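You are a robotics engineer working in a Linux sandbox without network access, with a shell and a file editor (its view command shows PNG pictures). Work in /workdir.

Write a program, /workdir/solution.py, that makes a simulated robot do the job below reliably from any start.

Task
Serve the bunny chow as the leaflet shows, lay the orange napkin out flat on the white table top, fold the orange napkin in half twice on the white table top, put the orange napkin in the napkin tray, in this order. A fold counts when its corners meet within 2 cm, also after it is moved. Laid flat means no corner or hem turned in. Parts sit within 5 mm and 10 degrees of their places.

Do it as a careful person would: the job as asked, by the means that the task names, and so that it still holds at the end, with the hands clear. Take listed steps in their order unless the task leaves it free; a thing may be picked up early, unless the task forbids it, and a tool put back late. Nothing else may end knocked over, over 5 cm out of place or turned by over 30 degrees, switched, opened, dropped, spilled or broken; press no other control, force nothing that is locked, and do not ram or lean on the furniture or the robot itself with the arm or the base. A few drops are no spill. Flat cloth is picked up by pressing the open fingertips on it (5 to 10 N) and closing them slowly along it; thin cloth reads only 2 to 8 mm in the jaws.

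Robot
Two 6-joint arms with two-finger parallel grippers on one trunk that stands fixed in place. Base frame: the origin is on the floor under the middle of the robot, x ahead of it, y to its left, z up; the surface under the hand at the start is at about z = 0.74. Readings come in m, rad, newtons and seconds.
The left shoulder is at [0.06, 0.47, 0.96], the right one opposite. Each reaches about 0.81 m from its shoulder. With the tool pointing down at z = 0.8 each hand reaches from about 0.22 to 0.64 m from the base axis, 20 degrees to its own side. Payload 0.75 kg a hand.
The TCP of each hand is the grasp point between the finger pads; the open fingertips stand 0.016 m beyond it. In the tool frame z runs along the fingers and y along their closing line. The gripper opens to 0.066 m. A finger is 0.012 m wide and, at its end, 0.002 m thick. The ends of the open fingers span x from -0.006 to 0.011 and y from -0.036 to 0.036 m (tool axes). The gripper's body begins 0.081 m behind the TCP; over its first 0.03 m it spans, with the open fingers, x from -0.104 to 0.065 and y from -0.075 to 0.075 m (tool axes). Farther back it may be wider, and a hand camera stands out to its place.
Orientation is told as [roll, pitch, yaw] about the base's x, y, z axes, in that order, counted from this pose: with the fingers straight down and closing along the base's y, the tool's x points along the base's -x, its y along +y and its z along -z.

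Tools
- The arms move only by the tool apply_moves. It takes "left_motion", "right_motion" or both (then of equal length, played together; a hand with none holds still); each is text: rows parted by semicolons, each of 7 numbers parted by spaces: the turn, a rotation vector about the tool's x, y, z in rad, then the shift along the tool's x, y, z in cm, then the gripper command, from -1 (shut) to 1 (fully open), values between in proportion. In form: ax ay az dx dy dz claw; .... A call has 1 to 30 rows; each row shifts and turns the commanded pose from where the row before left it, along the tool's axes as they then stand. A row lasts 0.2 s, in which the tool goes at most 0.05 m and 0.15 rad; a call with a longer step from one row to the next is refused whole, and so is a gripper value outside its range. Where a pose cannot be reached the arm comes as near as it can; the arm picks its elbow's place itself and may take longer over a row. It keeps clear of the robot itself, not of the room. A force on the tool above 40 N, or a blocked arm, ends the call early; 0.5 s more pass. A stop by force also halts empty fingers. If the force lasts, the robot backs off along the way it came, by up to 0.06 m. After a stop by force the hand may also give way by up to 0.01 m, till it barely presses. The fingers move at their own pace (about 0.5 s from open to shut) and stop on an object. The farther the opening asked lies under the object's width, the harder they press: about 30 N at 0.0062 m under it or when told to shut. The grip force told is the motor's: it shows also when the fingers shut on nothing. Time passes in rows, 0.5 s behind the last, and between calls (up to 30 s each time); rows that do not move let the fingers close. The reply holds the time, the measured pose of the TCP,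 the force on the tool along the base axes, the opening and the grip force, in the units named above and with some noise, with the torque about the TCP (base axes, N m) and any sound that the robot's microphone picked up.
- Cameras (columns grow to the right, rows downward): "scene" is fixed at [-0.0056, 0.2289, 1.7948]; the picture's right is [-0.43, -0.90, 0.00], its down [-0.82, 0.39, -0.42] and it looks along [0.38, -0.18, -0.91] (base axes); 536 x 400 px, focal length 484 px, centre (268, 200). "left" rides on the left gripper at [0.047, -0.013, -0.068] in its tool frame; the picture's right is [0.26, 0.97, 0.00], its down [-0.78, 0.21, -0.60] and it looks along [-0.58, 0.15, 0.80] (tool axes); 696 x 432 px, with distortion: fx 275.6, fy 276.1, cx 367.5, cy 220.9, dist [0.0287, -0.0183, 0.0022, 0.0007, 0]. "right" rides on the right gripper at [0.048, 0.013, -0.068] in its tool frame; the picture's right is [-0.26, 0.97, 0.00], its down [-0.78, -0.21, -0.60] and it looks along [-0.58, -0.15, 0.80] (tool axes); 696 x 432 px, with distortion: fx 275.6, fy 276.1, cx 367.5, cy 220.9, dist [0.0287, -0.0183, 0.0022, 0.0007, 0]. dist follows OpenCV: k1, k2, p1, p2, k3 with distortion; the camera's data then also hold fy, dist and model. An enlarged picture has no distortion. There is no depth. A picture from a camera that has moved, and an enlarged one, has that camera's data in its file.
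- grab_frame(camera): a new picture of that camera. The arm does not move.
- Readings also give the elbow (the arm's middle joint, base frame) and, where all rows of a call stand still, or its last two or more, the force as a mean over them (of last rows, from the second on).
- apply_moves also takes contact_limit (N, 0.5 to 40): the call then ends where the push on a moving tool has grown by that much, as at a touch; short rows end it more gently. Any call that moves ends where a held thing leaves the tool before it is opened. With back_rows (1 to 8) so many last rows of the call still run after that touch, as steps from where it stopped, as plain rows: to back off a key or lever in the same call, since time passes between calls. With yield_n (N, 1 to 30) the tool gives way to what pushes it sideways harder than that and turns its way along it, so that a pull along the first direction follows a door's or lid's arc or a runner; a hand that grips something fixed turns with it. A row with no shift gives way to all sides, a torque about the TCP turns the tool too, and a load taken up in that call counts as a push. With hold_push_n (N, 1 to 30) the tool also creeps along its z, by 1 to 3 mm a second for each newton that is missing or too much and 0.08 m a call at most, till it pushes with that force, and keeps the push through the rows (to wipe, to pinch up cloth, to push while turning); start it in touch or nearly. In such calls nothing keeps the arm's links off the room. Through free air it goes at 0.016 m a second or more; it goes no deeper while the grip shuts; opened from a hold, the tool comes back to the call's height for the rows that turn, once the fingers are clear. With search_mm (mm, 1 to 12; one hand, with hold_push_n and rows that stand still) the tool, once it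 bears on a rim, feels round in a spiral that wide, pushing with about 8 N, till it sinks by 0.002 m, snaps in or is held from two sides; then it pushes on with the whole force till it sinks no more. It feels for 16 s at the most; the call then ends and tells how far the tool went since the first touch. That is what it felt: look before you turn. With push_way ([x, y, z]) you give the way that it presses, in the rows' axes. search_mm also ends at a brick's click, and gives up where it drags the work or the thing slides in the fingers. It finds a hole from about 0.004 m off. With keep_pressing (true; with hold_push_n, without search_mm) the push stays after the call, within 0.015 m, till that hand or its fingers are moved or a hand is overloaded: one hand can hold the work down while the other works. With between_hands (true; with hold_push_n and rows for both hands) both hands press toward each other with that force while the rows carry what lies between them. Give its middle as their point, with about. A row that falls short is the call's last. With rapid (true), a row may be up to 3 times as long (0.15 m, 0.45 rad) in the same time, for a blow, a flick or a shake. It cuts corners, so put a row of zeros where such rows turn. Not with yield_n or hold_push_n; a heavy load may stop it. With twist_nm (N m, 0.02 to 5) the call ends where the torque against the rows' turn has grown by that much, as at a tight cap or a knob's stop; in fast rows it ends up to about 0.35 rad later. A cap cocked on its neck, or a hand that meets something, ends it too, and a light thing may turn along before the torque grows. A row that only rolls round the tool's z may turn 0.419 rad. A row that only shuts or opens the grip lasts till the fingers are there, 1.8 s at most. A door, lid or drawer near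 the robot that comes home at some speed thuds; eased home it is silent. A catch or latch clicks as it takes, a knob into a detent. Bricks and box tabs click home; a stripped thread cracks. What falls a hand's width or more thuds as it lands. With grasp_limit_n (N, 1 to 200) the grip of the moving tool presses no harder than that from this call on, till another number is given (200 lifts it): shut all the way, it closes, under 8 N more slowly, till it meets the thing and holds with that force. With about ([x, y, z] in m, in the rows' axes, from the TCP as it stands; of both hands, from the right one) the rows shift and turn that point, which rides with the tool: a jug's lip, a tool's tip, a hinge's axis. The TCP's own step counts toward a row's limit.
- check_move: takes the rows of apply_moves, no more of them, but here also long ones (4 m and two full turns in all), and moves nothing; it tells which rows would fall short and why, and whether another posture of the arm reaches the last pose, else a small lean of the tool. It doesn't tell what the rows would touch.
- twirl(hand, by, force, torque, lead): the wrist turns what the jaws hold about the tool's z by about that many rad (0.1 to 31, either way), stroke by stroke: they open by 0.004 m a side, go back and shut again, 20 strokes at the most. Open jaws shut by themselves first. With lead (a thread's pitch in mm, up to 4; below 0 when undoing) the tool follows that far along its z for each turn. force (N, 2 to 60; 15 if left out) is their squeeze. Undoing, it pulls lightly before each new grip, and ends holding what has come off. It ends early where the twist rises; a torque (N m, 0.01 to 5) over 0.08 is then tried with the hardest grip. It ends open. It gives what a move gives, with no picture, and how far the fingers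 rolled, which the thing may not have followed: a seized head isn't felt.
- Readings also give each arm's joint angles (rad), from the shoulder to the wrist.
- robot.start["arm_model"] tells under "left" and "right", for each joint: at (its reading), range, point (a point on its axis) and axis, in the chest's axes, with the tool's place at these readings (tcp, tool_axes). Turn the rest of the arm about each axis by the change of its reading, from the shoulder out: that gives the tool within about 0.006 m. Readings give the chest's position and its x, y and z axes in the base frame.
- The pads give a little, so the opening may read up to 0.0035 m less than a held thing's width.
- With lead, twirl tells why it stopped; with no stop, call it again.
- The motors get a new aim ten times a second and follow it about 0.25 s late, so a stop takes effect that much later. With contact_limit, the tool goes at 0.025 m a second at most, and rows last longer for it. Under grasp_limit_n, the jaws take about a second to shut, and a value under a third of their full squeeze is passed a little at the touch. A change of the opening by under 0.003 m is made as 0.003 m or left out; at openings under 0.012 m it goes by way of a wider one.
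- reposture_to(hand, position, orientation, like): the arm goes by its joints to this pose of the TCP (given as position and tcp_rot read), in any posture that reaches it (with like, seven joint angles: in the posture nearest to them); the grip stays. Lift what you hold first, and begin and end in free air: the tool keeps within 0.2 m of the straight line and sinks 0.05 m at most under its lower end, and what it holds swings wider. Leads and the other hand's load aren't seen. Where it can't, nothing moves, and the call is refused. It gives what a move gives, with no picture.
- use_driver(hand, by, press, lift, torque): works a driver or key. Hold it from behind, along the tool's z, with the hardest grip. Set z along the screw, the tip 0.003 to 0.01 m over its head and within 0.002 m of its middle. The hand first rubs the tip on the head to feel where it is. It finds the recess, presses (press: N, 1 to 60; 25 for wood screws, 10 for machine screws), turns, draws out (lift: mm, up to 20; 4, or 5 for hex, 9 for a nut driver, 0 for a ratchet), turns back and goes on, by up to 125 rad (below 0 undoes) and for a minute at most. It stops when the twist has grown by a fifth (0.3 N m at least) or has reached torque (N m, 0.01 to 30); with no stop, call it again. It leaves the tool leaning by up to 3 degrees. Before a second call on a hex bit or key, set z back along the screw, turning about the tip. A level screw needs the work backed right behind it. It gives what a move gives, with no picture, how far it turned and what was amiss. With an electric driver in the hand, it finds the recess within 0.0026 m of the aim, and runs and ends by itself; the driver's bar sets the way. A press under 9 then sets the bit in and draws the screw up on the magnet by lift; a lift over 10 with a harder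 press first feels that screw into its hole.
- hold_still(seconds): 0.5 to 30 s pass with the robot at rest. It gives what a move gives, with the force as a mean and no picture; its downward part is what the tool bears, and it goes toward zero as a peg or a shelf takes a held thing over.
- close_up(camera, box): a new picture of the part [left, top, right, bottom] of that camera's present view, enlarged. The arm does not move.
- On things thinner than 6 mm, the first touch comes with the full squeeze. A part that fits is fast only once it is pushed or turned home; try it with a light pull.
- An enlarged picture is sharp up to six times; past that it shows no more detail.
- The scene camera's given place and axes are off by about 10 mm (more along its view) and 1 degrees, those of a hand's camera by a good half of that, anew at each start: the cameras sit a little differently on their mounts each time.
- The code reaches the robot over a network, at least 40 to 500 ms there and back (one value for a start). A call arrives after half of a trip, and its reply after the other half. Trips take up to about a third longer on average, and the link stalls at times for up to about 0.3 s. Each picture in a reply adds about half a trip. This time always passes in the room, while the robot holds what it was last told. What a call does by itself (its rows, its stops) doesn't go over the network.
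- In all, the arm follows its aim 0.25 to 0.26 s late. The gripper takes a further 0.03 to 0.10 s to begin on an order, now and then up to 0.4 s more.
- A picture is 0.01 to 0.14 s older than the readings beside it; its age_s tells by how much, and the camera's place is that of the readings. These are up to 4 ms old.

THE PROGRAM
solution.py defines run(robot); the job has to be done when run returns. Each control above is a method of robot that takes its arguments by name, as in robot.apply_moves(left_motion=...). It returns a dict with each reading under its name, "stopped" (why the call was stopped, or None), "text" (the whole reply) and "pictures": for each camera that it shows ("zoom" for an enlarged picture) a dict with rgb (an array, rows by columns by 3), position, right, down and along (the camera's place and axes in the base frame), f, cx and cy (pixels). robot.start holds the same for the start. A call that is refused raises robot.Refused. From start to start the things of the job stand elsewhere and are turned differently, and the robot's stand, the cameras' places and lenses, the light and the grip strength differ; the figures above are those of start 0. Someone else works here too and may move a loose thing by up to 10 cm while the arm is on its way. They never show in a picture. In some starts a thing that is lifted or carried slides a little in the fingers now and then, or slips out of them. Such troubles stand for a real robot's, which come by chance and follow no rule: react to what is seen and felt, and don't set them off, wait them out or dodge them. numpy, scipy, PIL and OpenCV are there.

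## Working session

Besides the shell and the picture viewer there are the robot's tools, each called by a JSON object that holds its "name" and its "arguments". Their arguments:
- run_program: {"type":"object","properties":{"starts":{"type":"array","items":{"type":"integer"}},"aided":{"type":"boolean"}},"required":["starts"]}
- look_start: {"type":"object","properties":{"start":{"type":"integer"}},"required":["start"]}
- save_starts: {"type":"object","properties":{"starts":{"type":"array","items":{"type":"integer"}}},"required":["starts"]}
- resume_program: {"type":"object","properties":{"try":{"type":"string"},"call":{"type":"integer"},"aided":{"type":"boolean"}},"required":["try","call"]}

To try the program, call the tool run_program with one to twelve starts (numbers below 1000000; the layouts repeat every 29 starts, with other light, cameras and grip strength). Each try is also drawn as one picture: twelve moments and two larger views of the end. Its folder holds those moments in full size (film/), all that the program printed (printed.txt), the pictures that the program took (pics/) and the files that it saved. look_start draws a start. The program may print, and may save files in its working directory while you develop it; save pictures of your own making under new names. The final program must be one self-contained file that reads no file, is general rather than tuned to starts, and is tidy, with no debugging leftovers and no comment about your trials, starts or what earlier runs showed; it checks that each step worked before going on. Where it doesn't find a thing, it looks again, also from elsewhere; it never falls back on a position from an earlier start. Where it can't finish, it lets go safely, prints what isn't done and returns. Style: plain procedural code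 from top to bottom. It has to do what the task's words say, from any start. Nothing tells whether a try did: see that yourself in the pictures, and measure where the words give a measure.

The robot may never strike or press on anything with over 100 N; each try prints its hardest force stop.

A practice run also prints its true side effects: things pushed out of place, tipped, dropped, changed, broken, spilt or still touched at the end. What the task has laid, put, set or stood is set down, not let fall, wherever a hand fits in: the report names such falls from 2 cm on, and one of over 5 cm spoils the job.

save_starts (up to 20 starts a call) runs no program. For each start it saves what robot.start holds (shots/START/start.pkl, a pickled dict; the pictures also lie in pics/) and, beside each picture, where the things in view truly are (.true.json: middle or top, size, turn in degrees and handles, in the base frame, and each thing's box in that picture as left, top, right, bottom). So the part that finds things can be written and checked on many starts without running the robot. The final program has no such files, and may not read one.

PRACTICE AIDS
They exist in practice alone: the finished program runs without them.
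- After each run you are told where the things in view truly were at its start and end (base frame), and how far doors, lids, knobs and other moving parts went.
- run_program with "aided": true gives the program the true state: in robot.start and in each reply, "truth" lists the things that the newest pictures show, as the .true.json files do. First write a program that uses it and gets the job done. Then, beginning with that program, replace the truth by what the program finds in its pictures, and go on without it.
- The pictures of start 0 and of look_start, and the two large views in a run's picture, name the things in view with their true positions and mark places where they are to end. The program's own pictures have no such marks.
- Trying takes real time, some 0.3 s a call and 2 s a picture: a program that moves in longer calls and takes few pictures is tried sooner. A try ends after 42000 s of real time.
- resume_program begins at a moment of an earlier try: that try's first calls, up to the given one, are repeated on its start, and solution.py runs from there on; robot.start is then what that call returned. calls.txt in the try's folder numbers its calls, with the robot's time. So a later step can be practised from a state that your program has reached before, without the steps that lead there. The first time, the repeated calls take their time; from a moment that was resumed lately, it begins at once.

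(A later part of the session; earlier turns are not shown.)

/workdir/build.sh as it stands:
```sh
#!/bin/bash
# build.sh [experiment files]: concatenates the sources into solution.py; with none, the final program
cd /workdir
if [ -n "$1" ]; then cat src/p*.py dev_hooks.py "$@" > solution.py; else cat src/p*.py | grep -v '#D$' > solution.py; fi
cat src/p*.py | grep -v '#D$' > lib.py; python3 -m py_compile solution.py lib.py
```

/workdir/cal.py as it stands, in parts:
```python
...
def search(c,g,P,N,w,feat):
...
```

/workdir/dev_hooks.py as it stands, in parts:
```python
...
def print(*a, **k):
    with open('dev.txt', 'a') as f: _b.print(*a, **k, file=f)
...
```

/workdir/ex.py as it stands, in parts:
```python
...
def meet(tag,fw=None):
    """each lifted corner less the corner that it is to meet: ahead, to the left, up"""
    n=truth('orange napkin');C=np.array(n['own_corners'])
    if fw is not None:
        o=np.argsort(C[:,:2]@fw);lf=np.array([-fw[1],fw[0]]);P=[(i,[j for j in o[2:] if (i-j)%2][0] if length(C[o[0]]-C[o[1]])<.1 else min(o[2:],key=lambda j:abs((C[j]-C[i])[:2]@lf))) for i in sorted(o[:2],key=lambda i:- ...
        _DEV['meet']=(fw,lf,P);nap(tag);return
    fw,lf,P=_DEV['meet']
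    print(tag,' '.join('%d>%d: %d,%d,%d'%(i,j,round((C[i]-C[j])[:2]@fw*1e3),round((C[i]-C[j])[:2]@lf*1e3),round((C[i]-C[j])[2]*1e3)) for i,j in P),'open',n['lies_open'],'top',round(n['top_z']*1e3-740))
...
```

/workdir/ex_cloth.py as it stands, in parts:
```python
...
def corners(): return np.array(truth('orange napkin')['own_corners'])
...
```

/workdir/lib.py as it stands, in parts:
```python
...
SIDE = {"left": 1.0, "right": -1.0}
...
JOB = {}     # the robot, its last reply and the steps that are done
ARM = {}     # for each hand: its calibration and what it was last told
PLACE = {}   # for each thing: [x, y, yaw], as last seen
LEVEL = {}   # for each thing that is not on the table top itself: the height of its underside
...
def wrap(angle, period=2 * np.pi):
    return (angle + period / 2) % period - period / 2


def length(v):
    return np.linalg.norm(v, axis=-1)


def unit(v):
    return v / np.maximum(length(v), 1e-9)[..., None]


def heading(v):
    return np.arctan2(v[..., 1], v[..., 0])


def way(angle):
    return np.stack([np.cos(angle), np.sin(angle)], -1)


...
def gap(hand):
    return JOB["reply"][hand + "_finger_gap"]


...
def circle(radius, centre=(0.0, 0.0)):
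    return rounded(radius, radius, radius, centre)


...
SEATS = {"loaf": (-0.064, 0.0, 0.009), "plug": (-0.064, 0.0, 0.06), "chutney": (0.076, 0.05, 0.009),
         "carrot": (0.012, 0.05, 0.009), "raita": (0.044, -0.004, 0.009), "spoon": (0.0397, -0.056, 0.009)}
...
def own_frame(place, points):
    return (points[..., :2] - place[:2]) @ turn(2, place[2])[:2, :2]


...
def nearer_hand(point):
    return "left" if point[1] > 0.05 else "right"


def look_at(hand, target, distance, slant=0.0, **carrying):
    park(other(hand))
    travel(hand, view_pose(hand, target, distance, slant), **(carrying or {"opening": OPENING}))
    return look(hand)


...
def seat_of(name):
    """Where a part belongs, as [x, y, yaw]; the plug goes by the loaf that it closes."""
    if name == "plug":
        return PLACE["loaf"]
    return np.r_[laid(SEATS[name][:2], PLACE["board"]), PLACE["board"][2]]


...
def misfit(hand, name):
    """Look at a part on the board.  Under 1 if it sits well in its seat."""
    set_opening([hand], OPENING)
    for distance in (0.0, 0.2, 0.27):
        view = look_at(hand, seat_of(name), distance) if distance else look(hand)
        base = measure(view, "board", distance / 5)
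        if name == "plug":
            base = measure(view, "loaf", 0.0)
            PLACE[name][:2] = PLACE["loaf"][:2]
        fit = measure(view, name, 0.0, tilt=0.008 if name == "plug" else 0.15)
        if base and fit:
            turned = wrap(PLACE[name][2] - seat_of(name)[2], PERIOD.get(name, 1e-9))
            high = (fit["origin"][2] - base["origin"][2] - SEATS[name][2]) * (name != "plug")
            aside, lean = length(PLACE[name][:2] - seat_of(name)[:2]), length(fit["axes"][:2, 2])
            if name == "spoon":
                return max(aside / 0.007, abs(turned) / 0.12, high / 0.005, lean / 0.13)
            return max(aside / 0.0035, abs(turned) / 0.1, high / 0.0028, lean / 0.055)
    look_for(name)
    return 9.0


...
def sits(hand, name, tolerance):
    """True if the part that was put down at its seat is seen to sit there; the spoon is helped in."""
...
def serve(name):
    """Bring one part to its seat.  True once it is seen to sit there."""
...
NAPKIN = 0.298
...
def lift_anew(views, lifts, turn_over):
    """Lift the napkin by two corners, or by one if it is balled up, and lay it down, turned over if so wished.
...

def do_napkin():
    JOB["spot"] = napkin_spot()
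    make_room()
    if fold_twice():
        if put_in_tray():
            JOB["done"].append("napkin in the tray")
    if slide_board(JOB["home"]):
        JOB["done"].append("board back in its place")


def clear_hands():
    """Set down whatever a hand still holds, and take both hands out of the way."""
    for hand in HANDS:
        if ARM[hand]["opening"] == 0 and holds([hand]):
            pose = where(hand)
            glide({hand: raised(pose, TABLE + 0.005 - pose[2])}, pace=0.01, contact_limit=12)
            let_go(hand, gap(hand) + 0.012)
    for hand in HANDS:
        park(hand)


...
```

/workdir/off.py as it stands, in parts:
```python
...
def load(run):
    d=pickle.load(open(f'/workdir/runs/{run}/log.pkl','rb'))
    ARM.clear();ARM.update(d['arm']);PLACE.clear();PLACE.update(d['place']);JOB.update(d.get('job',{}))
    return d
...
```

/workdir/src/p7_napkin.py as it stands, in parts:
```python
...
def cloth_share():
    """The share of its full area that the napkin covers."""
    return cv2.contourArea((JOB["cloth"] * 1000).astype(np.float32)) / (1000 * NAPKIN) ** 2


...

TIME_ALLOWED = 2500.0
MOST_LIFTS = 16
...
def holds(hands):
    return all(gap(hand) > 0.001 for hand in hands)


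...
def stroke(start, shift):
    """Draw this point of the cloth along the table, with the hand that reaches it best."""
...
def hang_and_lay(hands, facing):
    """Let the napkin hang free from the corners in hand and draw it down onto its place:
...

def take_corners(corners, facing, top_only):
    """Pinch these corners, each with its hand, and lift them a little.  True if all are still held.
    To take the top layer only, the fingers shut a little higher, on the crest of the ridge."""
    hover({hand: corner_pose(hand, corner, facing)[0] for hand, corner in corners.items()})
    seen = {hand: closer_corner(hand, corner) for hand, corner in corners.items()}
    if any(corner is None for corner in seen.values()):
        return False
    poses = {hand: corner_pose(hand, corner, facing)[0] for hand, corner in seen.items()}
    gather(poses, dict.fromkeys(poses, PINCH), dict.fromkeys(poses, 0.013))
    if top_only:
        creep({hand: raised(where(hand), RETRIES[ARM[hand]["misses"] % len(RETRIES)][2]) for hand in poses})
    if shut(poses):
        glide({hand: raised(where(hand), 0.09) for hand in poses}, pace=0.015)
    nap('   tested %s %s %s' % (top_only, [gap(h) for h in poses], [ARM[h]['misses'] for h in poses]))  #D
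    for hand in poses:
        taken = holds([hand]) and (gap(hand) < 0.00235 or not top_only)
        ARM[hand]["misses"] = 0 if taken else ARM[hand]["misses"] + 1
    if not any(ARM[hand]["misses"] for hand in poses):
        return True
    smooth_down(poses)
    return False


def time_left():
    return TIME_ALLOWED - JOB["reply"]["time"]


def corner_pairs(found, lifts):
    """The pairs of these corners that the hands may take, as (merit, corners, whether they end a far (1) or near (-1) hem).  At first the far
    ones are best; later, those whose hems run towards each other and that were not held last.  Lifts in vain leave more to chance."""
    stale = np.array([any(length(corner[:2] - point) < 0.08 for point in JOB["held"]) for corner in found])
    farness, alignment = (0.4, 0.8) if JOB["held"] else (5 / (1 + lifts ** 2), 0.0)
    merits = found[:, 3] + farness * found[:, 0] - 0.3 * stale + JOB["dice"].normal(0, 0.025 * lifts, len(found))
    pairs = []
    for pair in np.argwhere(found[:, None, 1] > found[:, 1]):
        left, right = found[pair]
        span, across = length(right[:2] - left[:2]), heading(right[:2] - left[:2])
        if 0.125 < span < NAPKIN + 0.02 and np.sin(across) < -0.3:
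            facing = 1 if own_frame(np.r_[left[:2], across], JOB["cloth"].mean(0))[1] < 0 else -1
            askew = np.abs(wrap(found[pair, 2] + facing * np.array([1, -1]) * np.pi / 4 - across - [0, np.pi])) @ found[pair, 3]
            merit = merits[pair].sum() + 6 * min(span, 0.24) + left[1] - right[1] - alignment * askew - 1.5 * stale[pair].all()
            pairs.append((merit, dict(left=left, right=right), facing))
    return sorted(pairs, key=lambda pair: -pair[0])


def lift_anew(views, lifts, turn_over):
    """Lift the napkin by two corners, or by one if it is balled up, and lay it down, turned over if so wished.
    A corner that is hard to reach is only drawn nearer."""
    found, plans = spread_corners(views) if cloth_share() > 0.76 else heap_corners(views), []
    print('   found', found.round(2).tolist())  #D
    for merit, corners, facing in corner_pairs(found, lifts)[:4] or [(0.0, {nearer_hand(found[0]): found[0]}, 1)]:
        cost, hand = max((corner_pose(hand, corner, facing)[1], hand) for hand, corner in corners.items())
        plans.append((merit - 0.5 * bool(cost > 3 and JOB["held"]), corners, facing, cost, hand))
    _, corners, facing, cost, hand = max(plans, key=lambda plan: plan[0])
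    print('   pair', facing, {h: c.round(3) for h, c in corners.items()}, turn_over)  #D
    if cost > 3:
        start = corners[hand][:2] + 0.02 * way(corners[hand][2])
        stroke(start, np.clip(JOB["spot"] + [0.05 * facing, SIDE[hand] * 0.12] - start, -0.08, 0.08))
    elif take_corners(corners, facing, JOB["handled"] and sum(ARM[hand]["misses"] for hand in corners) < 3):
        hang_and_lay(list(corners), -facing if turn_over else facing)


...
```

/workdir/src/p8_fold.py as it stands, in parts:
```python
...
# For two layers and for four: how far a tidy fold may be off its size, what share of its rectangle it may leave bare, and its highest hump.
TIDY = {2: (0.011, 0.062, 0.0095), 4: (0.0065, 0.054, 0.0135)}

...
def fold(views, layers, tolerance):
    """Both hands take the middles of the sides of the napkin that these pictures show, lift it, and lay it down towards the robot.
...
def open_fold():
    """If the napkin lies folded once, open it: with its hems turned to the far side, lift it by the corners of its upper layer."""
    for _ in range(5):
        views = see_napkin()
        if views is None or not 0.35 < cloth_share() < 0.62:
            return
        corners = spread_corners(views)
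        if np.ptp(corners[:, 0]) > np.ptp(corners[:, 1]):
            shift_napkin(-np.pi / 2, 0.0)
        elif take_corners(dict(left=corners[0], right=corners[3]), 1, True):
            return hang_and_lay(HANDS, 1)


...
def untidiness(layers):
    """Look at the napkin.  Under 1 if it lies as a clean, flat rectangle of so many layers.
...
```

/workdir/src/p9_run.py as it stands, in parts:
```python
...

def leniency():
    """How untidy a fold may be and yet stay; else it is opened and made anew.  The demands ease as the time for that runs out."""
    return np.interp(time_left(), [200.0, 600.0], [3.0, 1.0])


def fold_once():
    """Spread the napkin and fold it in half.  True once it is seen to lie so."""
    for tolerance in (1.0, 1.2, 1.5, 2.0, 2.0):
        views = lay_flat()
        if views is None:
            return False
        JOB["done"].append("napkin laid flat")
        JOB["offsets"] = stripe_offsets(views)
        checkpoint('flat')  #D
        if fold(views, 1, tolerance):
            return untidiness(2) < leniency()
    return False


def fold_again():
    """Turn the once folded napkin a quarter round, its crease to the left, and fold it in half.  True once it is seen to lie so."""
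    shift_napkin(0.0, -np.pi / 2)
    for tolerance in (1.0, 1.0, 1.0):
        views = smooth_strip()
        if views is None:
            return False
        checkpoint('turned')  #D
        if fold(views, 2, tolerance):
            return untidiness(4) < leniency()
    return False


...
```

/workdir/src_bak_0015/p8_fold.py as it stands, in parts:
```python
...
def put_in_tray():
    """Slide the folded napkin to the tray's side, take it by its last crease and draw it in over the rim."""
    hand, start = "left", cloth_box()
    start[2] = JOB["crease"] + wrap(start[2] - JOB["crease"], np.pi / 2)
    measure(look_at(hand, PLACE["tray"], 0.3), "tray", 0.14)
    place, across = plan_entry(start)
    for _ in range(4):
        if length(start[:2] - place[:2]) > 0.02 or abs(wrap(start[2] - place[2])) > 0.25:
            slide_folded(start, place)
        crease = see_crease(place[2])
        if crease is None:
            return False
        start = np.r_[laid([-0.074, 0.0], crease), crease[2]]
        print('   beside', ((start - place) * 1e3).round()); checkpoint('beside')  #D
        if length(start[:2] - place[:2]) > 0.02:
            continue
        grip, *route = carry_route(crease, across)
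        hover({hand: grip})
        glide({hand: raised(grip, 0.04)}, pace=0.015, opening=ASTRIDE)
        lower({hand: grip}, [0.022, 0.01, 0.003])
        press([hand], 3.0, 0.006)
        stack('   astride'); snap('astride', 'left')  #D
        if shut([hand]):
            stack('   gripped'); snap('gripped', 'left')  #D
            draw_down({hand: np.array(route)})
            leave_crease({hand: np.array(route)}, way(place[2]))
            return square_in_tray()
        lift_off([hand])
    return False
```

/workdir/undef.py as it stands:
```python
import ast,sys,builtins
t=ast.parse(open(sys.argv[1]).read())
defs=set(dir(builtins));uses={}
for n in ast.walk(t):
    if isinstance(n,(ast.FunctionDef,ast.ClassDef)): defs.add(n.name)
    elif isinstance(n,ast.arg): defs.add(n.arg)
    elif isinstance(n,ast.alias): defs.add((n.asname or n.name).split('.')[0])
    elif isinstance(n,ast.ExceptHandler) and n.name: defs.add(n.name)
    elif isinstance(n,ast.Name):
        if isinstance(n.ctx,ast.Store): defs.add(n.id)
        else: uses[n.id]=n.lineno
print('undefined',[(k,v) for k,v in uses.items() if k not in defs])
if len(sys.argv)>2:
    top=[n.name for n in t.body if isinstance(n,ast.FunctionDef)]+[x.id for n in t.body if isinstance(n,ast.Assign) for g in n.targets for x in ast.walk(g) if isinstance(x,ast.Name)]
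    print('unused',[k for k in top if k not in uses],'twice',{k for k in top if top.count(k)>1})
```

```bash
cd /workdir && python3 - <<'E'
p='src/p7_napkin.py';s=open(p).read()
a=s.index('    for pair in np.argwhere(found[:, None, 1]');b=s.index('    return sorted(pairs')
s=s[:a]+'''    for pair in np.argwhere(found[:, None, 1] - found[:, 1] > 0.125):
        left, right = found[pair]
        span, across = length(right[:2] - left[:2]), heading(right[:2] - left[:2])
        facing = 1 if own_frame(np.r_[left[:2], across], JOB["cloth"].mean(0))[1] < 0 else -1
        # At a near hem the arms need more room between them.
        if span < NAPKIN + 0.02 and (facing == 1 or span > 0.2):
            askew = np.abs(wrap(found[pair, 2] + facing * np.array([1, -1]) * np.pi / 4 - across - [0, np.pi])) @ found[pair, 3]
            merit = merits[pair].sum() + 6 * min(span, 0.24) + left[1] - right[1] - alignment * askew - 1.5 * stale[pair].all()
            pairs.append((merit, dict(left=left, right=right), facing))
'''+s[b:]
a=s.index('    if cost > 3:\n        start = corners[hand]');b=s.index('        hang_and_lay(list(corners), -facing')
s=s[:a]+'''    if min(corner[0] for corner in corners.values()) < (0.27 if cost > 3 else 0.218):
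        start = JOB["cloth"][JOB["cloth"][:, 0].argmax()]
        start = start + 0.025 * unit(JOB["cloth"].mean(0) - start)
        stroke(start, np.clip(JOB["spot"][0] + 0.15 - start[0], 0.02, 0.08) * way(0.0))
    elif cost > 3:
        start = corners[hand][:2] + 0.02 * way(corners[hand][2])
        stroke(start, np.clip(JOB["spot"] + [0.05 * facing, SIDE[hand] * 0.12] - start, -0.08, 0.08))
    elif take_corners(corners, facing, JOB["handled"] and 0.3 < cloth_share() < 0.76):
'''+s[b:]
s=s.replace("A corner that is hard to reach is only drawn nearer.","Where the corners are hard to reach, it is only drawn to a better place.")
s=s.replace('''def take_corners(corners, facing, top_only):
    """Pinch these corners, each with its hand, and lift them a little.  True if all are still held.
    To take the top layer only,''','''def take_corners(corners, facing, top_only, thickest=0.007):
    """Pinch these corners, each with its hand, and lift them a little.  True if all are still held, and no thicker than this.
    To take the top layer only,''')
s=s.replace('''        taken = holds([hand]) and (gap(hand) < 0.00235 or not top_only)
        ARM[hand]["misses"] = 0 if taken else''','''        ARM[hand]["misses"] = 0 if holds([hand]) and gap(hand) < thickest else''')
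s=s.replace("TIME_ALLOWED = 2500.0","TIME_ALLOWED = 3500.0")
open(p,'w').write(s)
p='src/p8_fold.py';s=open(p).read()
s=s.replace("right=corners[3]), 1, True)","right=corners[3]), 1, True, 0.00215)").replace("4: (0.0065, 0.054, 0.0135)","4: (0.0065, 0.0635, 0.0155)")
open(p,'w').write(s)
p='src/p9_run.py';s=open(p).read()
a=s.index('def leniency');b=s.index('def fold_once')
s=s[:a]+'''def may_stay(layers):
    """True if the fold is seen to be tidy; else it is to be opened and made anew.  The demands ease as the time for that runs out."""
    seen, allowed = untidiness(layers), np.interp(time_left(), [200.0, 600.0], [3.0, 1.0])
    if 1 <= seen < allowed:
        print("No time is left to redo an untidy fold: its corners may not meet.")
    return seen < allowed


'''+s[b:]
s=s.replace("untidiness(2) < leniency()","may_stay(2)").replace("untidiness(4) < leniency()","may_stay(4)")
s=s.replace("    for tolerance in (1.0, 1.0, 1.0):\n","    for _ in range(4):\n").replace("fold(views, 2, tolerance)","fold(views, 2, 1.0)")
open(p,'w').write(s)
E
sed -n '1,/checkpoint served/p' runs/202_start161/dev.txt | grep -E "seen|nudge " | tail -22 | cut -c1-90; grep -B1 "FINAL spoon" runs/202_*/dev.txt | grep seen | cut -c15-100; for f in runs/202_*/dev.txt; do echo -n "${f:14:3} n$(grep -c 'nudge ' $f)"; sed -n '1,/checkpoint served/p' $f | grep "seen" | tail -1; done; grep -n "^SEATS" -A4 src/*.py | cut -d- -f3-
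```

```text
   seen [ 1.8 -1.9] yaw -0.0 high -0.2 tilt 0.7 share 0.88 0.0
   seen [-0.9  1.7] yaw 0.6 high -0.0 tilt 0.0 share 0.87 0.0
   seen [1.1 0.7] yaw -0.0 high 0.3 tilt 2.5 share 0.72 0.0
   seen [2.2 1.5] yaw -0.0 high 0.8 tilt 3.5 share 0.74 0.0
   seen [0.4 0.9] yaw 0.0 high 0.3 tilt 0.9 share 0.92 0.0
   seen [ 0.5 -1.6] yaw 0.0 high 2.4 tilt 0.5 share 0.77 0.0
   seen [-4.  -1.6] yaw 2.7 high 2.8 tilt 4.8 share 0.87 0.0
154/dev.txt-   seen [ 0.2 -1.4] yaw 0.3 high 0.1 tilt 0.9 share 0.97 0.0
155/dev.txt-   seen [ 0.6 -0.6] yaw 0.5 high 3.4 tilt 1.9 share 1.00 0.0
156/dev.txt-   seen [-1.2  1.3] yaw 0.2 high 0.1 tilt 1.4 share 0.98 0.0
157/dev.txt-   seen [ 1.5 -1.5] yaw -1.1 high 0.5 tilt 1.6 share 0.98 0.0
158/dev.txt-   seen [-1.2 -1.7] yaw -2.5 high -0.1 tilt 0.3 share 0.98 0.0
159/dev.txt-   seen [-1.2  1.4] yaw 2.3 high 0.1 tilt 0.3 share 0.98 0.0
160/dev.txt-   seen [ 3.4 -1.5] yaw -0.0 high -0.0 tilt 1.9 share 0.97 0.0
161/dev.txt-   seen [-5.7 -1. ] yaw 2.3 high 4.4 tilt 3.9 share 0.98 0.0
162/dev.txt-   seen [-1.6 -2. ] yaw -1.4 high 0.4 tilt 1.5 share 0.77 0.0
163/dev.txt-   seen [2.6 0.3] yaw 0.7 high -0.4 tilt 0.2 share 0.99 0.0
164/dev.txt-   seen [ 1.5 -0.2] yaw 0.1 high -0.6 tilt 0.2 share 0.97 0.0
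165/dev.txt-   seen [3.7 0. ] yaw -0.6 high 0.7 tilt 1.5 share 0.97 0.0
154 n0   seen [ 0.4 -1.2] yaw -0.5 high 1.0 tilt 2.0 share 0.99 0.0
155 n1   seen [ 1.1 -0.1] yaw 1.1 high 1.4 tilt 4.7 share 1.00 0.0
156 n2   seen [0.2 0.8] yaw -0.3 high 3.2 tilt 2.2 share 0.99 0.0
157 n0   seen [ 2.8 -1. ] yaw -0.9 high -1.2 tilt 2.0 share 0.98 0.0
158 n1   seen [-1.5 -1. ] yaw -2.1 high -0.5 tilt 2.6 share 1.00 0.0
159 n0   seen [-1.1  1.5] yaw 2.2 high 0.8 tilt 1.1 share 0.90 0.0
160 n0   seen [ 4.3 -1.3] yaw -0.3 high 0.5 tilt 1.7 share 0.96 0.0
161 n0   seen [-4.  -1.6] yaw 2.7 high 2.8 tilt 4.8 share 0.87 0.0
162 n1   seen [-1.4 -2.8] yaw -1.7 high -1.6 tilt 1.1 share 0.99 0.0
163 n0   seen [ 2.8 -0.3] yaw 0.7 high -0.4 tilt 1.5 share 1.00 0.0
164 n1   seen [ 1.5 -0.4] yaw -0.0 high 0.4 tilt 1.5 share 0.99 0.0
165 n0   seen [ 4.4 -0.1] yaw -0.8 high 2.4 tilt 2.6 share 1.00 0.0
0.064, 0.0, 0.06), "chutney": (0.076, 0.05, 0.009),
         "carrot": (0.012, 0.05, 0.009), "raita": (0.044, -0.004, 0.009), "spoon": (0.0397, -0.056, 0.009)}
DISHES = ("chutney", "carrot", "raita")
# Half length, half width, corner radius and height.
SIZE = {"board": (0.112, 0.083, 0.01, BOARD_TOP), "tray": (0.1025, 0.1025, 0.012, 0.028),
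```

```bash
cd /workdir && python3 - <<'E'
p='src/p5_serve.py';s=open(p).read()
s=s.replace('''                return max(aside / 0.007, abs(turned) / 0.12, high / 0.005, lean / 0.13)
''','''                signs = (aside / 0.007, high / 0.005, lean / 0.13)
                return max(*signs, 0.4 * sum(signs), abs(turned) / 0.12)
''')
open(p,'w').write(s)
p='src/p9_run.py';s=open(p).read()
s=s.replace('''def clear_hands():''','''def check_serving():
    """Look at the parts once more, now that the board has been pushed, and seat anew one that has left its place."""
    for name in SEATS:
        hand = nearer_hand(seat_of(name))
        look_at(hand, seat_of(name), 0.2)
        if not sits(hand, name, 2.5) and (name == "loaf" or not serve(name)):
            JOB["done"].remove(name)


def clear_hands():''').replace('''            do_napkin()
''','''            do_napkin()
            check_serving()
''')
open(p,'w').write(s)
E
sed -i 's/^TIME_ALLOWED = .*/TIME_ALLOWED = 3400.0/' src/p7_napkin.py
./build.sh && python3 undef.py solution.py; echo; grep -n "print(" solution.py; grep -c "" solution.py; python3 - <<'E'
import pickle,numpy as np,time,glob,json,cv2
import lib as L
ck=pickle.load(open('runs/202_start158/ck_room.pkl','rb'))
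L.ARM.update(ck['arm']);L.PLACE.update(ck['place']);L.JOB.update(ck['job']);L.LEVEL.update(ck['level'])
out=[]
L.stroke=lambda *a:out.append('stroke %s %s'%(a[0].round(2),a[1].round(2)));L.take_corners=lambda c,f,t:out.append('take %s %s'%([x[:2].round(2).tolist() for h,x in c.items()],f))
L.JOB.update(handled=True,facing=1)
import re,collections
cnt=collections.Counter()
for f in sorted(glob.glob('runs/19[5-8]_*/dev.txt')+glob.glob('runs/20[123]_*/dev.txt')):
    T=open(f).read();m=re.search(r'   found (.*)\n   pair (-?1) (\{.*\})',T)
    if not m: continue
    P=np.array([[float(x) for x in q.split(',')] for q in re.findall(r'array\(\[(.*?)\]',m[3])])
    if len(P)==2 and (P[0,1]-P[1,1]<.13 or m[2]=='-1'): print(f,P.round(2).tolist(),m[2])
    cnt['n']+=1
print(cnt)
for s in (12,38):
  for l in [l for l in open('runs/203_start%d/dev.txt'%s) if l.startswith('   found')][1:6]:
    f=np.array(eval(l[9:]));L.JOB['cloth']=f[:,:2].mean(0)+L.circle(.09);L.heap_corners=lambda v:f;L.JOB['held']=[];L.lift_anew(None,0,False)
print(*out,sep='\n')
E
```

```text
undefined []

2444:        print("No time is left to redo an untidy fold: its corners may not meet.")
2527:        print("Stopped:", trouble)
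2531:        print("Not done:", ", ".join(missing))
2531
Counter({'n': 84})
take [[0.45, 0.07], [0.44, -0.08]] 1
take [[0.36, 0.1], [0.43, -0.08]] 1
take [[0.47, 0.08], [0.38, -0.09]] 1
take [[0.44, 0.09], [0.37, -0.08]] 1
take [[0.44, 0.09], [0.37, -0.08]] 1
take [[0.4, 0.17], [0.42, -0.05]] 1
take [[0.45, 0.08], [0.45, -0.07]] 1
take [[0.51, 0.09], [0.51, -0.06]] 1
take [[0.51, 0.09], [0.51, -0.06]] 1
take [[0.49, 0.08], [0.5, -0.06]] 1
```

{"name": "run_program", "arguments": {"starts": [166,167,168,169,170,171,172,173,174,175,176,177]}}

```text
start 166: the program ran to its end; ended at 3499 s after 1840 calls; force stops 0; side effects: none; picture: runs/204_start166/film.png
truly, at the start (base frame, m): serving board middle [0.332, -0.269, 0.748], turned -71.0 degrees; curry-filled loaf middle [0.546, -0.377, 0.77], turned -150.0 degrees; bread plug middle [0.535, -0.235, 0.752], turned -124.0 degrees; sambal spoon middle [0.52, -0.058, 0.746], turned 154.0 degrees; carrot sambal dish middle [0.397, -0.088, 0.756], turned 23.0 degrees; chutney dish middle [0.423, -0.485, 0.756], turned -161.0 degrees; raita dish middle [0.306, -0.469, 0.756], turned 141.0 degrees; orange napkin middle [0.377, 0.126, 0.754], its own corners [[0.34, 0.133, 0.741], [0.32, 0.076, 0.758], [0.402, -0.016, 0.741], [0.445, 0.22, 0.741]], 37% lying open; white table top top [0.506, -0.01, 0.74], turned -90.0 degrees; tray top [0.424, 0.349, 0.745], turned -119.0 degrees; napkin tray middle [0.424, 0.349, 0.754], turned -119.0 degrees; leaflet middle [0.716, -0.195, 0.873], turned -88.0 degrees
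truly, at the end (base frame, m): serving board middle [0.33, -0.269, 0.748], turned -72.0 degrees; curry-filled loaf middle [0.311, -0.209, 0.779], turned 108.0 degrees; bread plug middle [0.313, -0.209, 0.812], turned 108.0 degrees; sambal spoon middle [0.29, -0.324, 0.755], turned -70.0 degrees; carrot sambal dish middle [0.38, -0.264, 0.765], turned -49.0 degrees; chutney dish middle [0.401, -0.325, 0.765], turned 128.0 degrees; raita dish middle [0.34, -0.312, 0.765], turned -154.0 degrees; orange napkin middle [0.416, 0.034, 0.742], its own corners [[0.338, 0.17, 0.743], [0.558, 0.179, 0.741], [0.539, -0.104, 0.747], [0.334, -0.072, 0.742]], 79% lying open; white table top top [0.506, -0.01, 0.74], turned -90.0 degrees; tray top [0.424, 0.349, 0.745], turned -119.0 degrees; napkin tray middle [0.424, 0.349, 0.754], turned -119.0 degrees
Not done: napkin laid flat, first fold, second fold, napkin in the tray

start 167: the program ran to its end; ended at 848 s after 536 calls; force stops 0; side effects: none; picture: runs/204_start167/film.png
truly, at the start (base frame, m): serving board middle [0.325, -0.299, 0.748], turned -81.0 degrees; curry-filled loaf middle [0.277, -0.521, 0.77], turned -167.0 degrees; bread plug middle [0.429, -0.491, 0.752], turned 92.0 degrees; sambal spoon middle [0.514, -0.201, 0.746], turned 0.0 degrees; carrot sambal dish middle [0.568, -0.402, 0.756], turned 98.0 degrees; chutney dish middle [0.485, -0.295, 0.756], turned -160.0 degrees; raita dish middle [0.476, -0.378, 0.756], turned -80.0 degrees; orange napkin middle [0.421, 0.041, 0.76], its own corners [[0.404, 0.067, 0.74], [0.37, 0.008, 0.746], [0.425, -0.1, 0.746], [0.503, 0.092, 0.741]], 31% lying open; white table top top [0.506, -0.06, 0.74], turned -90.0 degrees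; tray top [0.304, 0.348, 0.745], turned -91.0 degrees; leaflet middle [0.705, -0.26, 0.873], turned -90.0 degrees
truly, at the end (base frame, m): serving board middle [0.32, -0.299, 0.748], turned -82.0 degrees; curry-filled loaf middle [0.313, -0.237, 0.779], turned 98.0 degrees; bread plug middle [0.312, -0.237, 0.812], turned -81.0 degrees; sambal spoon middle [0.271, -0.344, 0.755], turned -82.0 degrees; carrot sambal dish middle [0.371, -0.304, 0.765], turned 62.0 degrees; chutney dish middle [0.379, -0.367, 0.765], turned 147.0 degrees; raita dish middle [0.322, -0.344, 0.765], turned 139.0 degrees; orange napkin middle [0.298, 0.342, 0.748], its own corners [[0.23, 0.27, 0.748], [0.23, 0.27, 0.747], [0.233, 0.271, 0.746], [0.231, 0.27, 0.749]], 27% lying open; white table top top [0.506, -0.06, 0.74], turned -90.0 degrees; tray top [0.304, 0.348, 0.745], turned -91.0 degrees; napkin tray middle [0.304, 0.348, 0.754], turned -91.0 degrees

start 168: the program ran to its end; ended at 1622 s after 966 calls; force stops 0; side effects: none; picture: runs/204_start168/film.png
truly, at the start (base frame, m): serving board middle [0.319, -0.168, 0.748], turned -90.0 degrees; curry-filled loaf middle [0.472, -0.209, 0.77], turned 47.0 degrees; bread plug middle [0.565, -0.223, 0.752], turned -5.0 degrees; sambal spoon middle [0.52, -0.091, 0.746], turned -44.0 degrees; carrot sambal dish middle [0.483, -0.301, 0.756], turned -108.0 degrees; chutney dish middle [0.401, -0.405, 0.756], turned -93.0 degrees; raita dish middle [0.527, -0.397, 0.756], turned -156.0 degrees; orange napkin middle [0.445, 0.194, 0.76], its own corners [[0.427, 0.22, 0.741], [0.451, 0.106, 0.748], [0.458, 0.061, 0.741], [0.512, 0.27, 0.744]], 27% lying open; white table top top [0.506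, 0.04, 0.74], turned -90.0 degrees; leaflet middle [0.702, -0.206, 0.873], turned -90.0 degrees
truly, at the end (base frame, m): serving board middle [0.322, -0.169, 0.748], turned -91.0 degrees; curry-filled loaf middle [0.325, -0.105, 0.779], turned -91.0 degrees; bread plug middle [0.326, -0.106, 0.812], turned 88.0 degrees; sambal spoon middle [0.264, -0.208, 0.755], turned -92.0 degrees; carrot sambal dish middle [0.371, -0.183, 0.765], turned -109.0 degrees; chutney dish middle [0.369, -0.246, 0.765], turned 178.0 degrees; raita dish middle [0.317, -0.214, 0.765], turned 111.0 degrees; orange napkin middle [0.436, 0.445, 0.747], its own corners [[0.344, 0.401, 0.748], [0.35, 0.398, 0.746], [0.352, 0.407, 0.746], [0.346, 0.405, 0.749]], 27% lying open; white table top top [0.506, 0.04, 0.74], turned -90.0 degrees; tray top [0.443, 0.45, 0.745], turned -110.0 degrees; napkin tray middle [0.443, 0.45, 0.754], turned -110.0 degrees

start 169: the program ran to its end; ended at 994 s after 586 calls; force stops 0; side effects: none; picture: runs/204_start169/film.png
truly, at the start (base frame, m): serving board middle [0.301, -0.174, 0.748], turned -85.0 degrees; curry-filled loaf middle [0.42, -0.516, 0.77], turned 106.0 degrees; bread plug middle [0.518, -0.351, 0.752], turned -130.0 degrees; sambal spoon middle [0.487, -0.124, 0.746], turned 130.0 degrees; carrot sambal dish middle [0.539, -0.265, 0.756], turned 80.0 degrees; chutney dish middle [0.46, -0.429, 0.756], turned -13.0 degrees; raita dish middle [0.274, -0.422, 0.756], turned 12.0 degrees; orange napkin middle [0.45, 0.039, 0.76], its own corners [[0.435, 0.068, 0.74], [0.382, -0.013, 0.743], [0.426, -0.08, 0.741], [0.55, 0.125, 0.741]], 32% lying open; white table top top [0.506, -0.06, 0.74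], turned -90.0 degrees; tray top [0.371, 0.346, 0.745], turned -53.0 degrees; leaflet middle [0.702, -0.267, 0.873], turned -94.0 degrees; napkin tray middle [0.371, 0.346, 0.754], turned -53.0 degrees
truly, at the end (base frame, m): serving board middle [0.301, -0.17, 0.748], turned -87.0 degrees; curry-filled loaf middle [0.299, -0.106, 0.779], turned 93.0 degrees; bread plug middle [0.3, -0.105, 0.812], turned -87.0 degrees; sambal spoon middle [0.246, -0.215, 0.755], turned -87.0 degrees; carrot sambal dish middle [0.351, -0.18, 0.765], turned 36.0 degrees; chutney dish middle [0.354, -0.243, 0.765], turned -101.0 degrees; raita dish middle [0.299, -0.215, 0.765], turned 60.0 degrees; orange napkin middle [0.368, 0.34, 0.748], its own corners [[0.353, 0.243, 0.75], [0.351, 0.242, 0.746], [0.349, 0.247, 0.746], [0.356, 0.245, 0.751]], 27% lying open; white table top top [0.506, -0.06, 0.74], turned -90.0 degrees; tray top [0.371, 0.346, 0.745], turned -53.0 degrees; napkin tray middle [0.371, 0.346, 0.754], turned -53.0 degrees

start 170: the program ran to its end; ended at 1024 s after 633 calls; force stops 0; side effects: none; picture: runs/204_start170/film.png
truly, at the start (base frame, m): serving board middle [0.289, -0.176, 0.748], turned -89.0 degrees; curry-filled loaf middle [0.386, -0.354, 0.77], turned 110.0 degrees; bread plug middle [0.429, -0.174, 0.752], turned 156.0 degrees; sambal spoon middle [0.498, -0.069, 0.746], turned 153.0 degrees; carrot sambal dish middle [0.518, -0.354, 0.756], turned 6.0 degrees; chutney dish middle [0.279, -0.461, 0.756], turned 32.0 degrees; raita dish middle [0.317, -0.02, 0.756], turned 10.0 degrees; orange napkin middle [0.383, 0.151, 0.762], its own corners [[0.359, 0.17, 0.74], [0.339, 0.112, 0.751],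 [0.432, 0.032, 0.741], [0.43, 0.231, 0.741]], 26% lying open; white table top top [0.506, 0.04, 0.74], turned -90.0 degrees; tray top [0.403, 0.452, 0.745], turned -67.0 degrees; leaflet middle [0.704, -0.14, 0.873], turned -85.0 degrees
truly, at the end (base frame, m): serving board middle [0.294, -0.17, 0.748], turned -89.0 degrees; curry-filled loaf middle [0.294, -0.107, 0.779], turned 91.0 degrees; bread plug middle [0.294, -0.107, 0.812], turned 92.0 degrees; sambal spoon middle [0.238, -0.211, 0.755], turned -89.0 degrees; carrot sambal dish middle [0.344, -0.181, 0.765], turned -69.0 degrees; chutney dish middle [0.345, -0.246, 0.765], turned -57.0 degrees; raita dish middle [0.291, -0.215, 0.765], turned -107.0 degrees; orange napkin middle [0.399, 0.444, 0.747], its own corners [[0.364, 0.35, 0.748], [0.364, 0.351, 0.747], [0.362, 0.354, 0.746], [0.363, 0.353, 0.754]], 27% lying open; white table top top [0.506, 0.04, 0.74], turned -90.0 degrees; tray top [0.403, 0.452, 0.745], turned -67.0 degrees; napkin tray middle [0.403, 0.452, 0.754], turned -67.0 degrees

start 171: the program ran to its end; ended at 1010 s after 664 calls; force stops 0; side effects: none; picture: runs/204_start171/film.png
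truly, at the start (base frame, m): serving board middle [0.307, -0.17, 0.748], turned -96.0 degrees; curry-filled loaf middle [0.467, -0.093, 0.77], turned -87.0 degrees; bread plug middle [0.487, -0.264, 0.752], turned 175.0 degrees; sambal spoon middle [0.449, -0.476, 0.746], turned -169.0 degrees; carrot sambal dish middle [0.462, -0.183, 0.756], turned 118.0 degrees; chutney dish middle [0.464, 0.005, 0.756], turned 66.0 degrees; raita dish middle [0.339, -0.413, 0.756], turned -180.0 degrees; orange napkin middle [0.384, 0.179, 0.761], its own corners [[0.356, 0.202, 0.741], [0.324, 0.152, 0.766], [0.407, 0.047, 0.742], [0.441, 0.266, 0.748]], 31% lying open; white table top top [0.506, 0.04, 0.74], turned -90.0 degrees; tray top [0.311, 0.446, 0.745], turned -88.0 degrees; leaflet middle [0.713, -0.164, 0.873], turned -92.0 degrees
truly, at the end (base frame, m): serving board middle [0.313, -0.165, 0.748], turned -96.0 degrees; curry-filled loaf middle [0.32, -0.101, 0.779], turned 84.0 degrees; sambal spoon middle [0.252, -0.2, 0.755], turned -96.0 degrees; carrot sambal dish middle [0.361, -0.183, 0.765], turned 82.0 degrees; chutney dish middle [0.354, -0.246, 0.765], turned -31.0 degrees; raita dish middle [0.303, -0.208, 0.765], turned -156.0 degrees; orange napkin middle [0.303, 0.441, 0.748], its own corners [[0.239, 0.369, 0.756], [0.239, 0.365, 0.746], [0.233, 0.374, 0.746], [0.235, 0.373, 0.757]], 27% lying open; white table top top [0.506, 0.04, 0.74], turned -90.0 degrees; tray top [0.311, 0.446, 0.745], turned -88.0 degrees; napkin tray middle [0.311, 0.446, 0.754], turned -88.0 degrees

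start 172: the program ran to its end; ended at 3496 s after 2086 calls; force stops 0; side effects: none; picture: runs/204_start172/film.png
truly, at the start (base frame, m): serving board middle [0.277, -0.242, 0.748], turned -4.0 degrees; curry-filled loaf middle [0.487, -0.217, 0.77], turned 123.0 degrees; bread plug middle [0.509, -0.446, 0.752], turned -103.0 degrees; sambal spoon middle [0.379, -0.064, 0.746], turned -22.0 degrees; carrot sambal dish middle [0.319, -0.546, 0.756], turned 45.0 degrees; chutney dish middle [0.412, -0.399, 0.756], turned 138.0 degrees; raita dish middle [0.326, -0.409, 0.756], turned 163.0 degrees; orange napkin middle [0.408, 0.132, 0.759], its own corners [[0.385, 0.148, 0.74], [0.348, 0.087, 0.767], [0.454, 0.004, 0.741], [0.475, 0.211, 0.741]], 30% lying open; white table top top [0.456, -0.01, 0.74], turned -90.0 degrees; tray top [0.362, 0.382, 0.745], turned -80.0 degrees; leaflet middle [0.662, -0.172, 0.873], turned -91.0 degrees
truly, at the end (base frame, m): serving board middle [0.303, -0.239, 0.748], turned -4.0 degrees; curry-filled loaf middle [0.239, -0.234, 0.779], turned 176.0 degrees; bread plug middle [0.239, -0.232, 0.812], turned -5.0 degrees; sambal spoon middle [0.339, -0.297, 0.755], turned -5.0 degrees; carrot sambal dish middle [0.318, -0.191, 0.765], turned 37.0 degrees; chutney dish middle [0.382, -0.195, 0.765], turned 132.0 degrees; raita dish middle [0.345, -0.246, 0.765], turned 168.0 degrees; orange napkin middle [0.366, -0.001, 0.743], its own corners [[0.267, -0.152, 0.754], [0.528, -0.124, 0.743], [0.471, 0.161, 0.747], [0.213, 0.105, 0.741]], 87% lying open; white table top top [0.456, -0.01, 0.74], turned -90.0 degrees; tray top [0.362, 0.382, 0.745], turned -80.0 degrees; napkin tray middle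 [0.362, 0.382, 0.754], turned -80.0 degrees
Not done: napkin laid flat, first fold, second fold, napkin in the tray

start 173: the program ran to its end; ended at 1185 s after 616 calls; force stops 0; side effects: none; picture: runs/204_start173/film.png
truly, at the start (base frame, m): serving board middle [0.245, -0.225, 0.748], turned -81.0 degrees; curry-filled loaf middle [0.487, -0.409, 0.77], turned 21.0 degrees; bread plug middle [0.398, -0.298, 0.752], turned 39.0 degrees; sambal spoon middle [0.42, -0.153, 0.746], turned 109.0 degrees; carrot sambal dish middle [0.228, -0.439, 0.756], turned -165.0 degrees; chutney dish middle [0.511, -0.301, 0.756], turned 32.0 degrees; raita dish middle [0.501, -0.161, 0.756], turned -27.0 degrees; orange napkin middle [0.323, 0.099, 0.759], its own corners [[0.299, 0.117, 0.74], [0.271, 0.044, 0.749], [0.338, -0.029, 0.741], [0.404, 0.162, 0.741]], 30% lying open; white table top top [0.456, -0.01, 0.74], turned -90.0 degrees; tray top [0.394, 0.43, 0.745], turned -99.0 degrees; leaflet middle [0.663, -0.126, 0.873], turned -90.0 degrees; napkin tray middle [0.394, 0.43, 0.754], turned -99.0 degrees
truly, at the end (base frame, m): serving board middle [0.286, -0.223, 0.748], turned -81.0 degrees; curry-filled loaf middle [0.278, -0.159, 0.779], turned 99.0 degrees; bread plug middle [0.278, -0.161, 0.812], turned 99.0 degrees; sambal spoon middle [0.237, -0.274, 0.755], turned -81.0 degrees; carrot sambal dish middle [0.337, -0.228, 0.765], turned 114.0 degrees; chutney dish middle [0.346, -0.29, 0.765], turned -50.0 degrees; raita dish middle [0.288, -0.268, 0.765], turned 176.0 degrees; orange napkin middle [0.387, 0.425, 0.748], its own corners [[0.309, 0.365, 0.75], [0.306, 0.367, 0.748], [0.306, 0.372, 0.747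], [0.308, 0.368, 0.75]], 26% lying open; white table top top [0.456, -0.01, 0.74], turned -90.0 degrees; tray top [0.394, 0.43, 0.745], turned -99.0 degrees; napkin tray middle [0.394, 0.43, 0.754], turned -99.0 degrees

start 174: the program ran to its end; ended at 1020 s after 705 calls; force stops 0; side effects: none; picture: runs/204_start174/film.png
truly, at the start (base frame, m): serving board middle [0.292, -0.208, 0.748], turned -93.0 degrees; curry-filled loaf middle [0.448, -0.098, 0.77], turned 59.0 degrees; bread plug middle [0.383, 0.008, 0.752], turned -14.0 degrees; sambal spoon middle [0.485, -0.198, 0.746], turned -155.0 degrees; carrot sambal dish middle [0.55, -0.083, 0.756], turned 143.0 degrees; chutney dish middle [0.382, -0.402, 0.756], turned -6.0 degrees; raita dish middle [0.277, -0.375, 0.756], turned -136.0 degrees; orange napkin middle [0.471, 0.186, 0.759], its own corners [[0.447, 0.205, 0.741], [0.422, 0.133, 0.749], [0.506, 0.051, 0.741], [0.531, 0.258, 0.743]], 28% lying open; white table top top [0.506, 0.04, 0.74], turned -90.0 degrees; tray top [0.389, 0.428, 0.745], turned -78.0 degrees; napkin tray middle [0.389, 0.428, 0.754], turned -78.0 degrees
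truly, at the end (base frame, m): serving board middle [0.295, -0.207, 0.748], turned -94.0 degrees; curry-filled loaf middle [0.301, -0.145, 0.779], turned -94.0 degrees; bread plug middle [0.301, -0.145, 0.812], turned 85.0 degrees; sambal spoon middle [0.236, -0.243, 0.755], turned -93.0 degrees; carrot sambal dish middle [0.343, -0.223, 0.765], turned 166.0 degrees; chutney dish middle [0.339, -0.287, 0.765], turned -100.0 degrees; raita dish middle [0.287, -0.251, 0.765], turned 100.0 degrees; orange napkin middle [0.386, 0.42, 0.748], its own corners [[0.341, 0.332, 0.749], [0.341, 0.331, 0.746], [0.336, 0.336, 0.746], [0.34, 0.334, 0.756]], 26% lying open; white table top top [0.506, 0.04, 0.74], turned -90.0 degrees; tray top [0.389, 0.428, 0.745], turned -78.0 degrees; napkin tray middle [0.389, 0.428, 0.754], turned -78.0 degrees

start 175: the program ran to its end; ended at 3613 s after 2071 calls; force stops 0; side effects: none; picture: runs/204_start175/film.png
truly, at the start (base frame, m): serving board middle [0.341, -0.168, 0.748], turned -96.0 degrees; curry-filled loaf middle [0.492, -0.443, 0.77], turned 79.0 degrees; bread plug middle [0.586, 0.037, 0.752], turned -86.0 degrees; sambal spoon middle [0.469, -0.121, 0.746], turned 88.0 degrees; carrot sambal dish middle [0.535, -0.325, 0.756], turned -18.0 degrees; chutney dish middle [0.553, -0.059, 0.756], turned -13.0 degrees; raita dish middle [0.334, -0.352, 0.756], turned 115.0 degrees; orange napkin middle [0.475, 0.188, 0.755], its own corners [[0.447, 0.202, 0.74], [0.418, 0.111, 0.76], [0.496, 0.051, 0.741], [0.566, 0.292, 0.741]], 38% lying open; white table top top [0.556, 0.04, 0.74], turned -90.0 degrees; tray top [0.38, 0.401, 0.745], turned -88.0 degrees; leaflet middle [0.769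, -0.151, 0.873], turned -91.0 degrees; napkin tray middle [0.38, 0.401, 0.754], turned -88.0 degrees
truly, at the end (base frame, m): serving board middle [0.34, -0.168, 0.748], turned -97.0 degrees; curry-filled loaf middle [0.349, -0.106, 0.779], turned -97.0 degrees; bread plug middle [0.348, -0.107, 0.812], turned 83.0 degrees; sambal spoon middle [0.278, -0.203, 0.755], turned -97.0 degrees; carrot sambal dish middle [0.387, -0.187, 0.765], turned -87.0 degrees; chutney dish middle [0.38, -0.25, 0.765], turned -96.0 degrees; raita dish middle [0.33, -0.212, 0.765], turned 127.0 degrees; orange napkin middle [0.373, 0.405, 0.748], its own corners [[0.311, 0.328, 0.747], [0.309, 0.327, 0.748], [0.308, 0.329, 0.754], [0.313, 0.334, 0.746]], 26% lying open; white table top top [0.556, 0.04, 0.74], turned -90.0 degrees; tray top [0.379, 0.402, 0.745], turned -88.0 degrees; napkin tray middle [0.379, 0.402, 0.754], turned -88.0 degrees

start 176: the program ran to its end; ended at 1557 s after 964 calls; force stops 0; side effects: none; picture: runs/204_start176/film.png
truly, at the start (base frame, m): serving board middle [0.314, -0.221, 0.748], turned 91.0 degrees; curry-filled loaf middle [0.547, -0.224, 0.77], turned 0.0 degrees; bread plug middle [0.465, -0.168, 0.752], turned 75.0 degrees; sambal spoon middle [0.489, -0.012, 0.746], turned 53.0 degrees; carrot sambal dish middle [0.495, -0.325, 0.756], turned 16.0 degrees; chutney dish middle [0.372, -0.393, 0.756], turned 81.0 degrees; raita dish middle [0.533, -0.417, 0.756], turned -43.0 degrees; orange napkin middle [0.443, 0.175, 0.763], its own corners [[0.427, 0.206, 0.741], [0.385, 0.115, 0.762], [0.442, 0.046, 0.741], [0.521, 0.225, 0.744]], 27% lying open; white table top top [0.506, 0.04, 0.74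], turned -90.0 degrees; tray top [0.346, 0.463, 0.745], turned -79.0 degrees; napkin tray middle [0.346, 0.463, 0.754], turned -79.0 degrees
truly, at the end (base frame, m): serving board middle [0.312, -0.219, 0.748], turned 91.0 degrees; curry-filled loaf middle [0.313, -0.282, 0.779], turned 91.0 degrees; bread plug middle [0.312, -0.282, 0.812], turned 90.0 degrees; sambal spoon middle [0.366, -0.181, 0.755], turned 90.0 degrees; carrot sambal dish middle [0.262, -0.207, 0.765], turned 107.0 degrees; chutney dish middle [0.26, -0.144, 0.765], turned 171.0 degrees; raita dish middle [0.314, -0.175, 0.765], turned 45.0 degrees; orange napkin middle [0.342, 0.457, 0.747], its own corners [[0.295, 0.371, 0.748], [0.289, 0.371, 0.746], [0.287, 0.375, 0.746], [0.292, 0.372, 0.752]], 27% lying open; white table top top [0.506, 0.04, 0.74], turned -90.0 degrees; tray top [0.346, 0.463, 0.745], turned -79.0 degrees; napkin tray middle [0.346, 0.463, 0.754], turned -79.0 degrees

start 177: the program ran to its end; ended at 877 s after 578 calls; force stops 0; side effects: none; picture: runs/204_start177/film.png
truly, at the start (base frame, m): serving board middle [0.263, -0.196, 0.748], turned -91.0 degrees; curry-filled loaf middle [0.436, -0.282, 0.77], turned 85.0 degrees; bread plug middle [0.407, 0.0, 0.752], turned 158.0 degrees; sambal spoon middle [0.424, -0.1, 0.746], turned -175.0 degrees; carrot sambal dish middle [0.399, -0.385, 0.756], turned -76.0 degrees; chutney dish middle [0.389, -0.163, 0.756], turned 176.0 degrees; raita dish middle [0.343, -0.473, 0.756], turned 29.0 degrees; orange napkin middle [0.373, 0.183, 0.758], its own corners [[0.348, 0.197, 0.741], [0.331, 0.107, 0.746], [0.41, 0.06, 0.743], [0.429, 0.27, 0.741]], 30% lying open;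 white table top top [0.456, 0.04, 0.74], turned -90.0 degrees; tray top [0.365, 0.44, 0.745], turned -117.0 degrees; leaflet middle [0.654, -0.123, 0.873], turned -88.0 degrees
truly, at the end (base frame, m): serving board middle [0.285, -0.195, 0.748], turned -88.0 degrees; curry-filled loaf middle [0.285, -0.131, 0.779], turned 92.0 degrees; bread plug middle [0.286, -0.131, 0.812], turned 92.0 degrees; sambal spoon middle [0.229, -0.236, 0.755], turned -88.0 degrees; carrot sambal dish middle [0.335, -0.206, 0.765], turned -165.0 degrees; chutney dish middle [0.337, -0.27, 0.765], turned 85.0 degrees; raita dish middle [0.282, -0.239, 0.765], turned 120.0 degrees; orange napkin middle [0.356, 0.437, 0.748], its own corners [[0.264, 0.405, 0.747], [0.261, 0.407, 0.747], [0.263, 0.41, 0.746], [0.267, 0.407, 0.754]], 26% lying open; white table top top [0.456, 0.04, 0.74], turned -90.0 degrees; tray top [0.365, 0.44, 0.745], turned -117.0 degrees; napkin tray middle [0.365, 0.44, 0.754], turned -117.0 degrees
```

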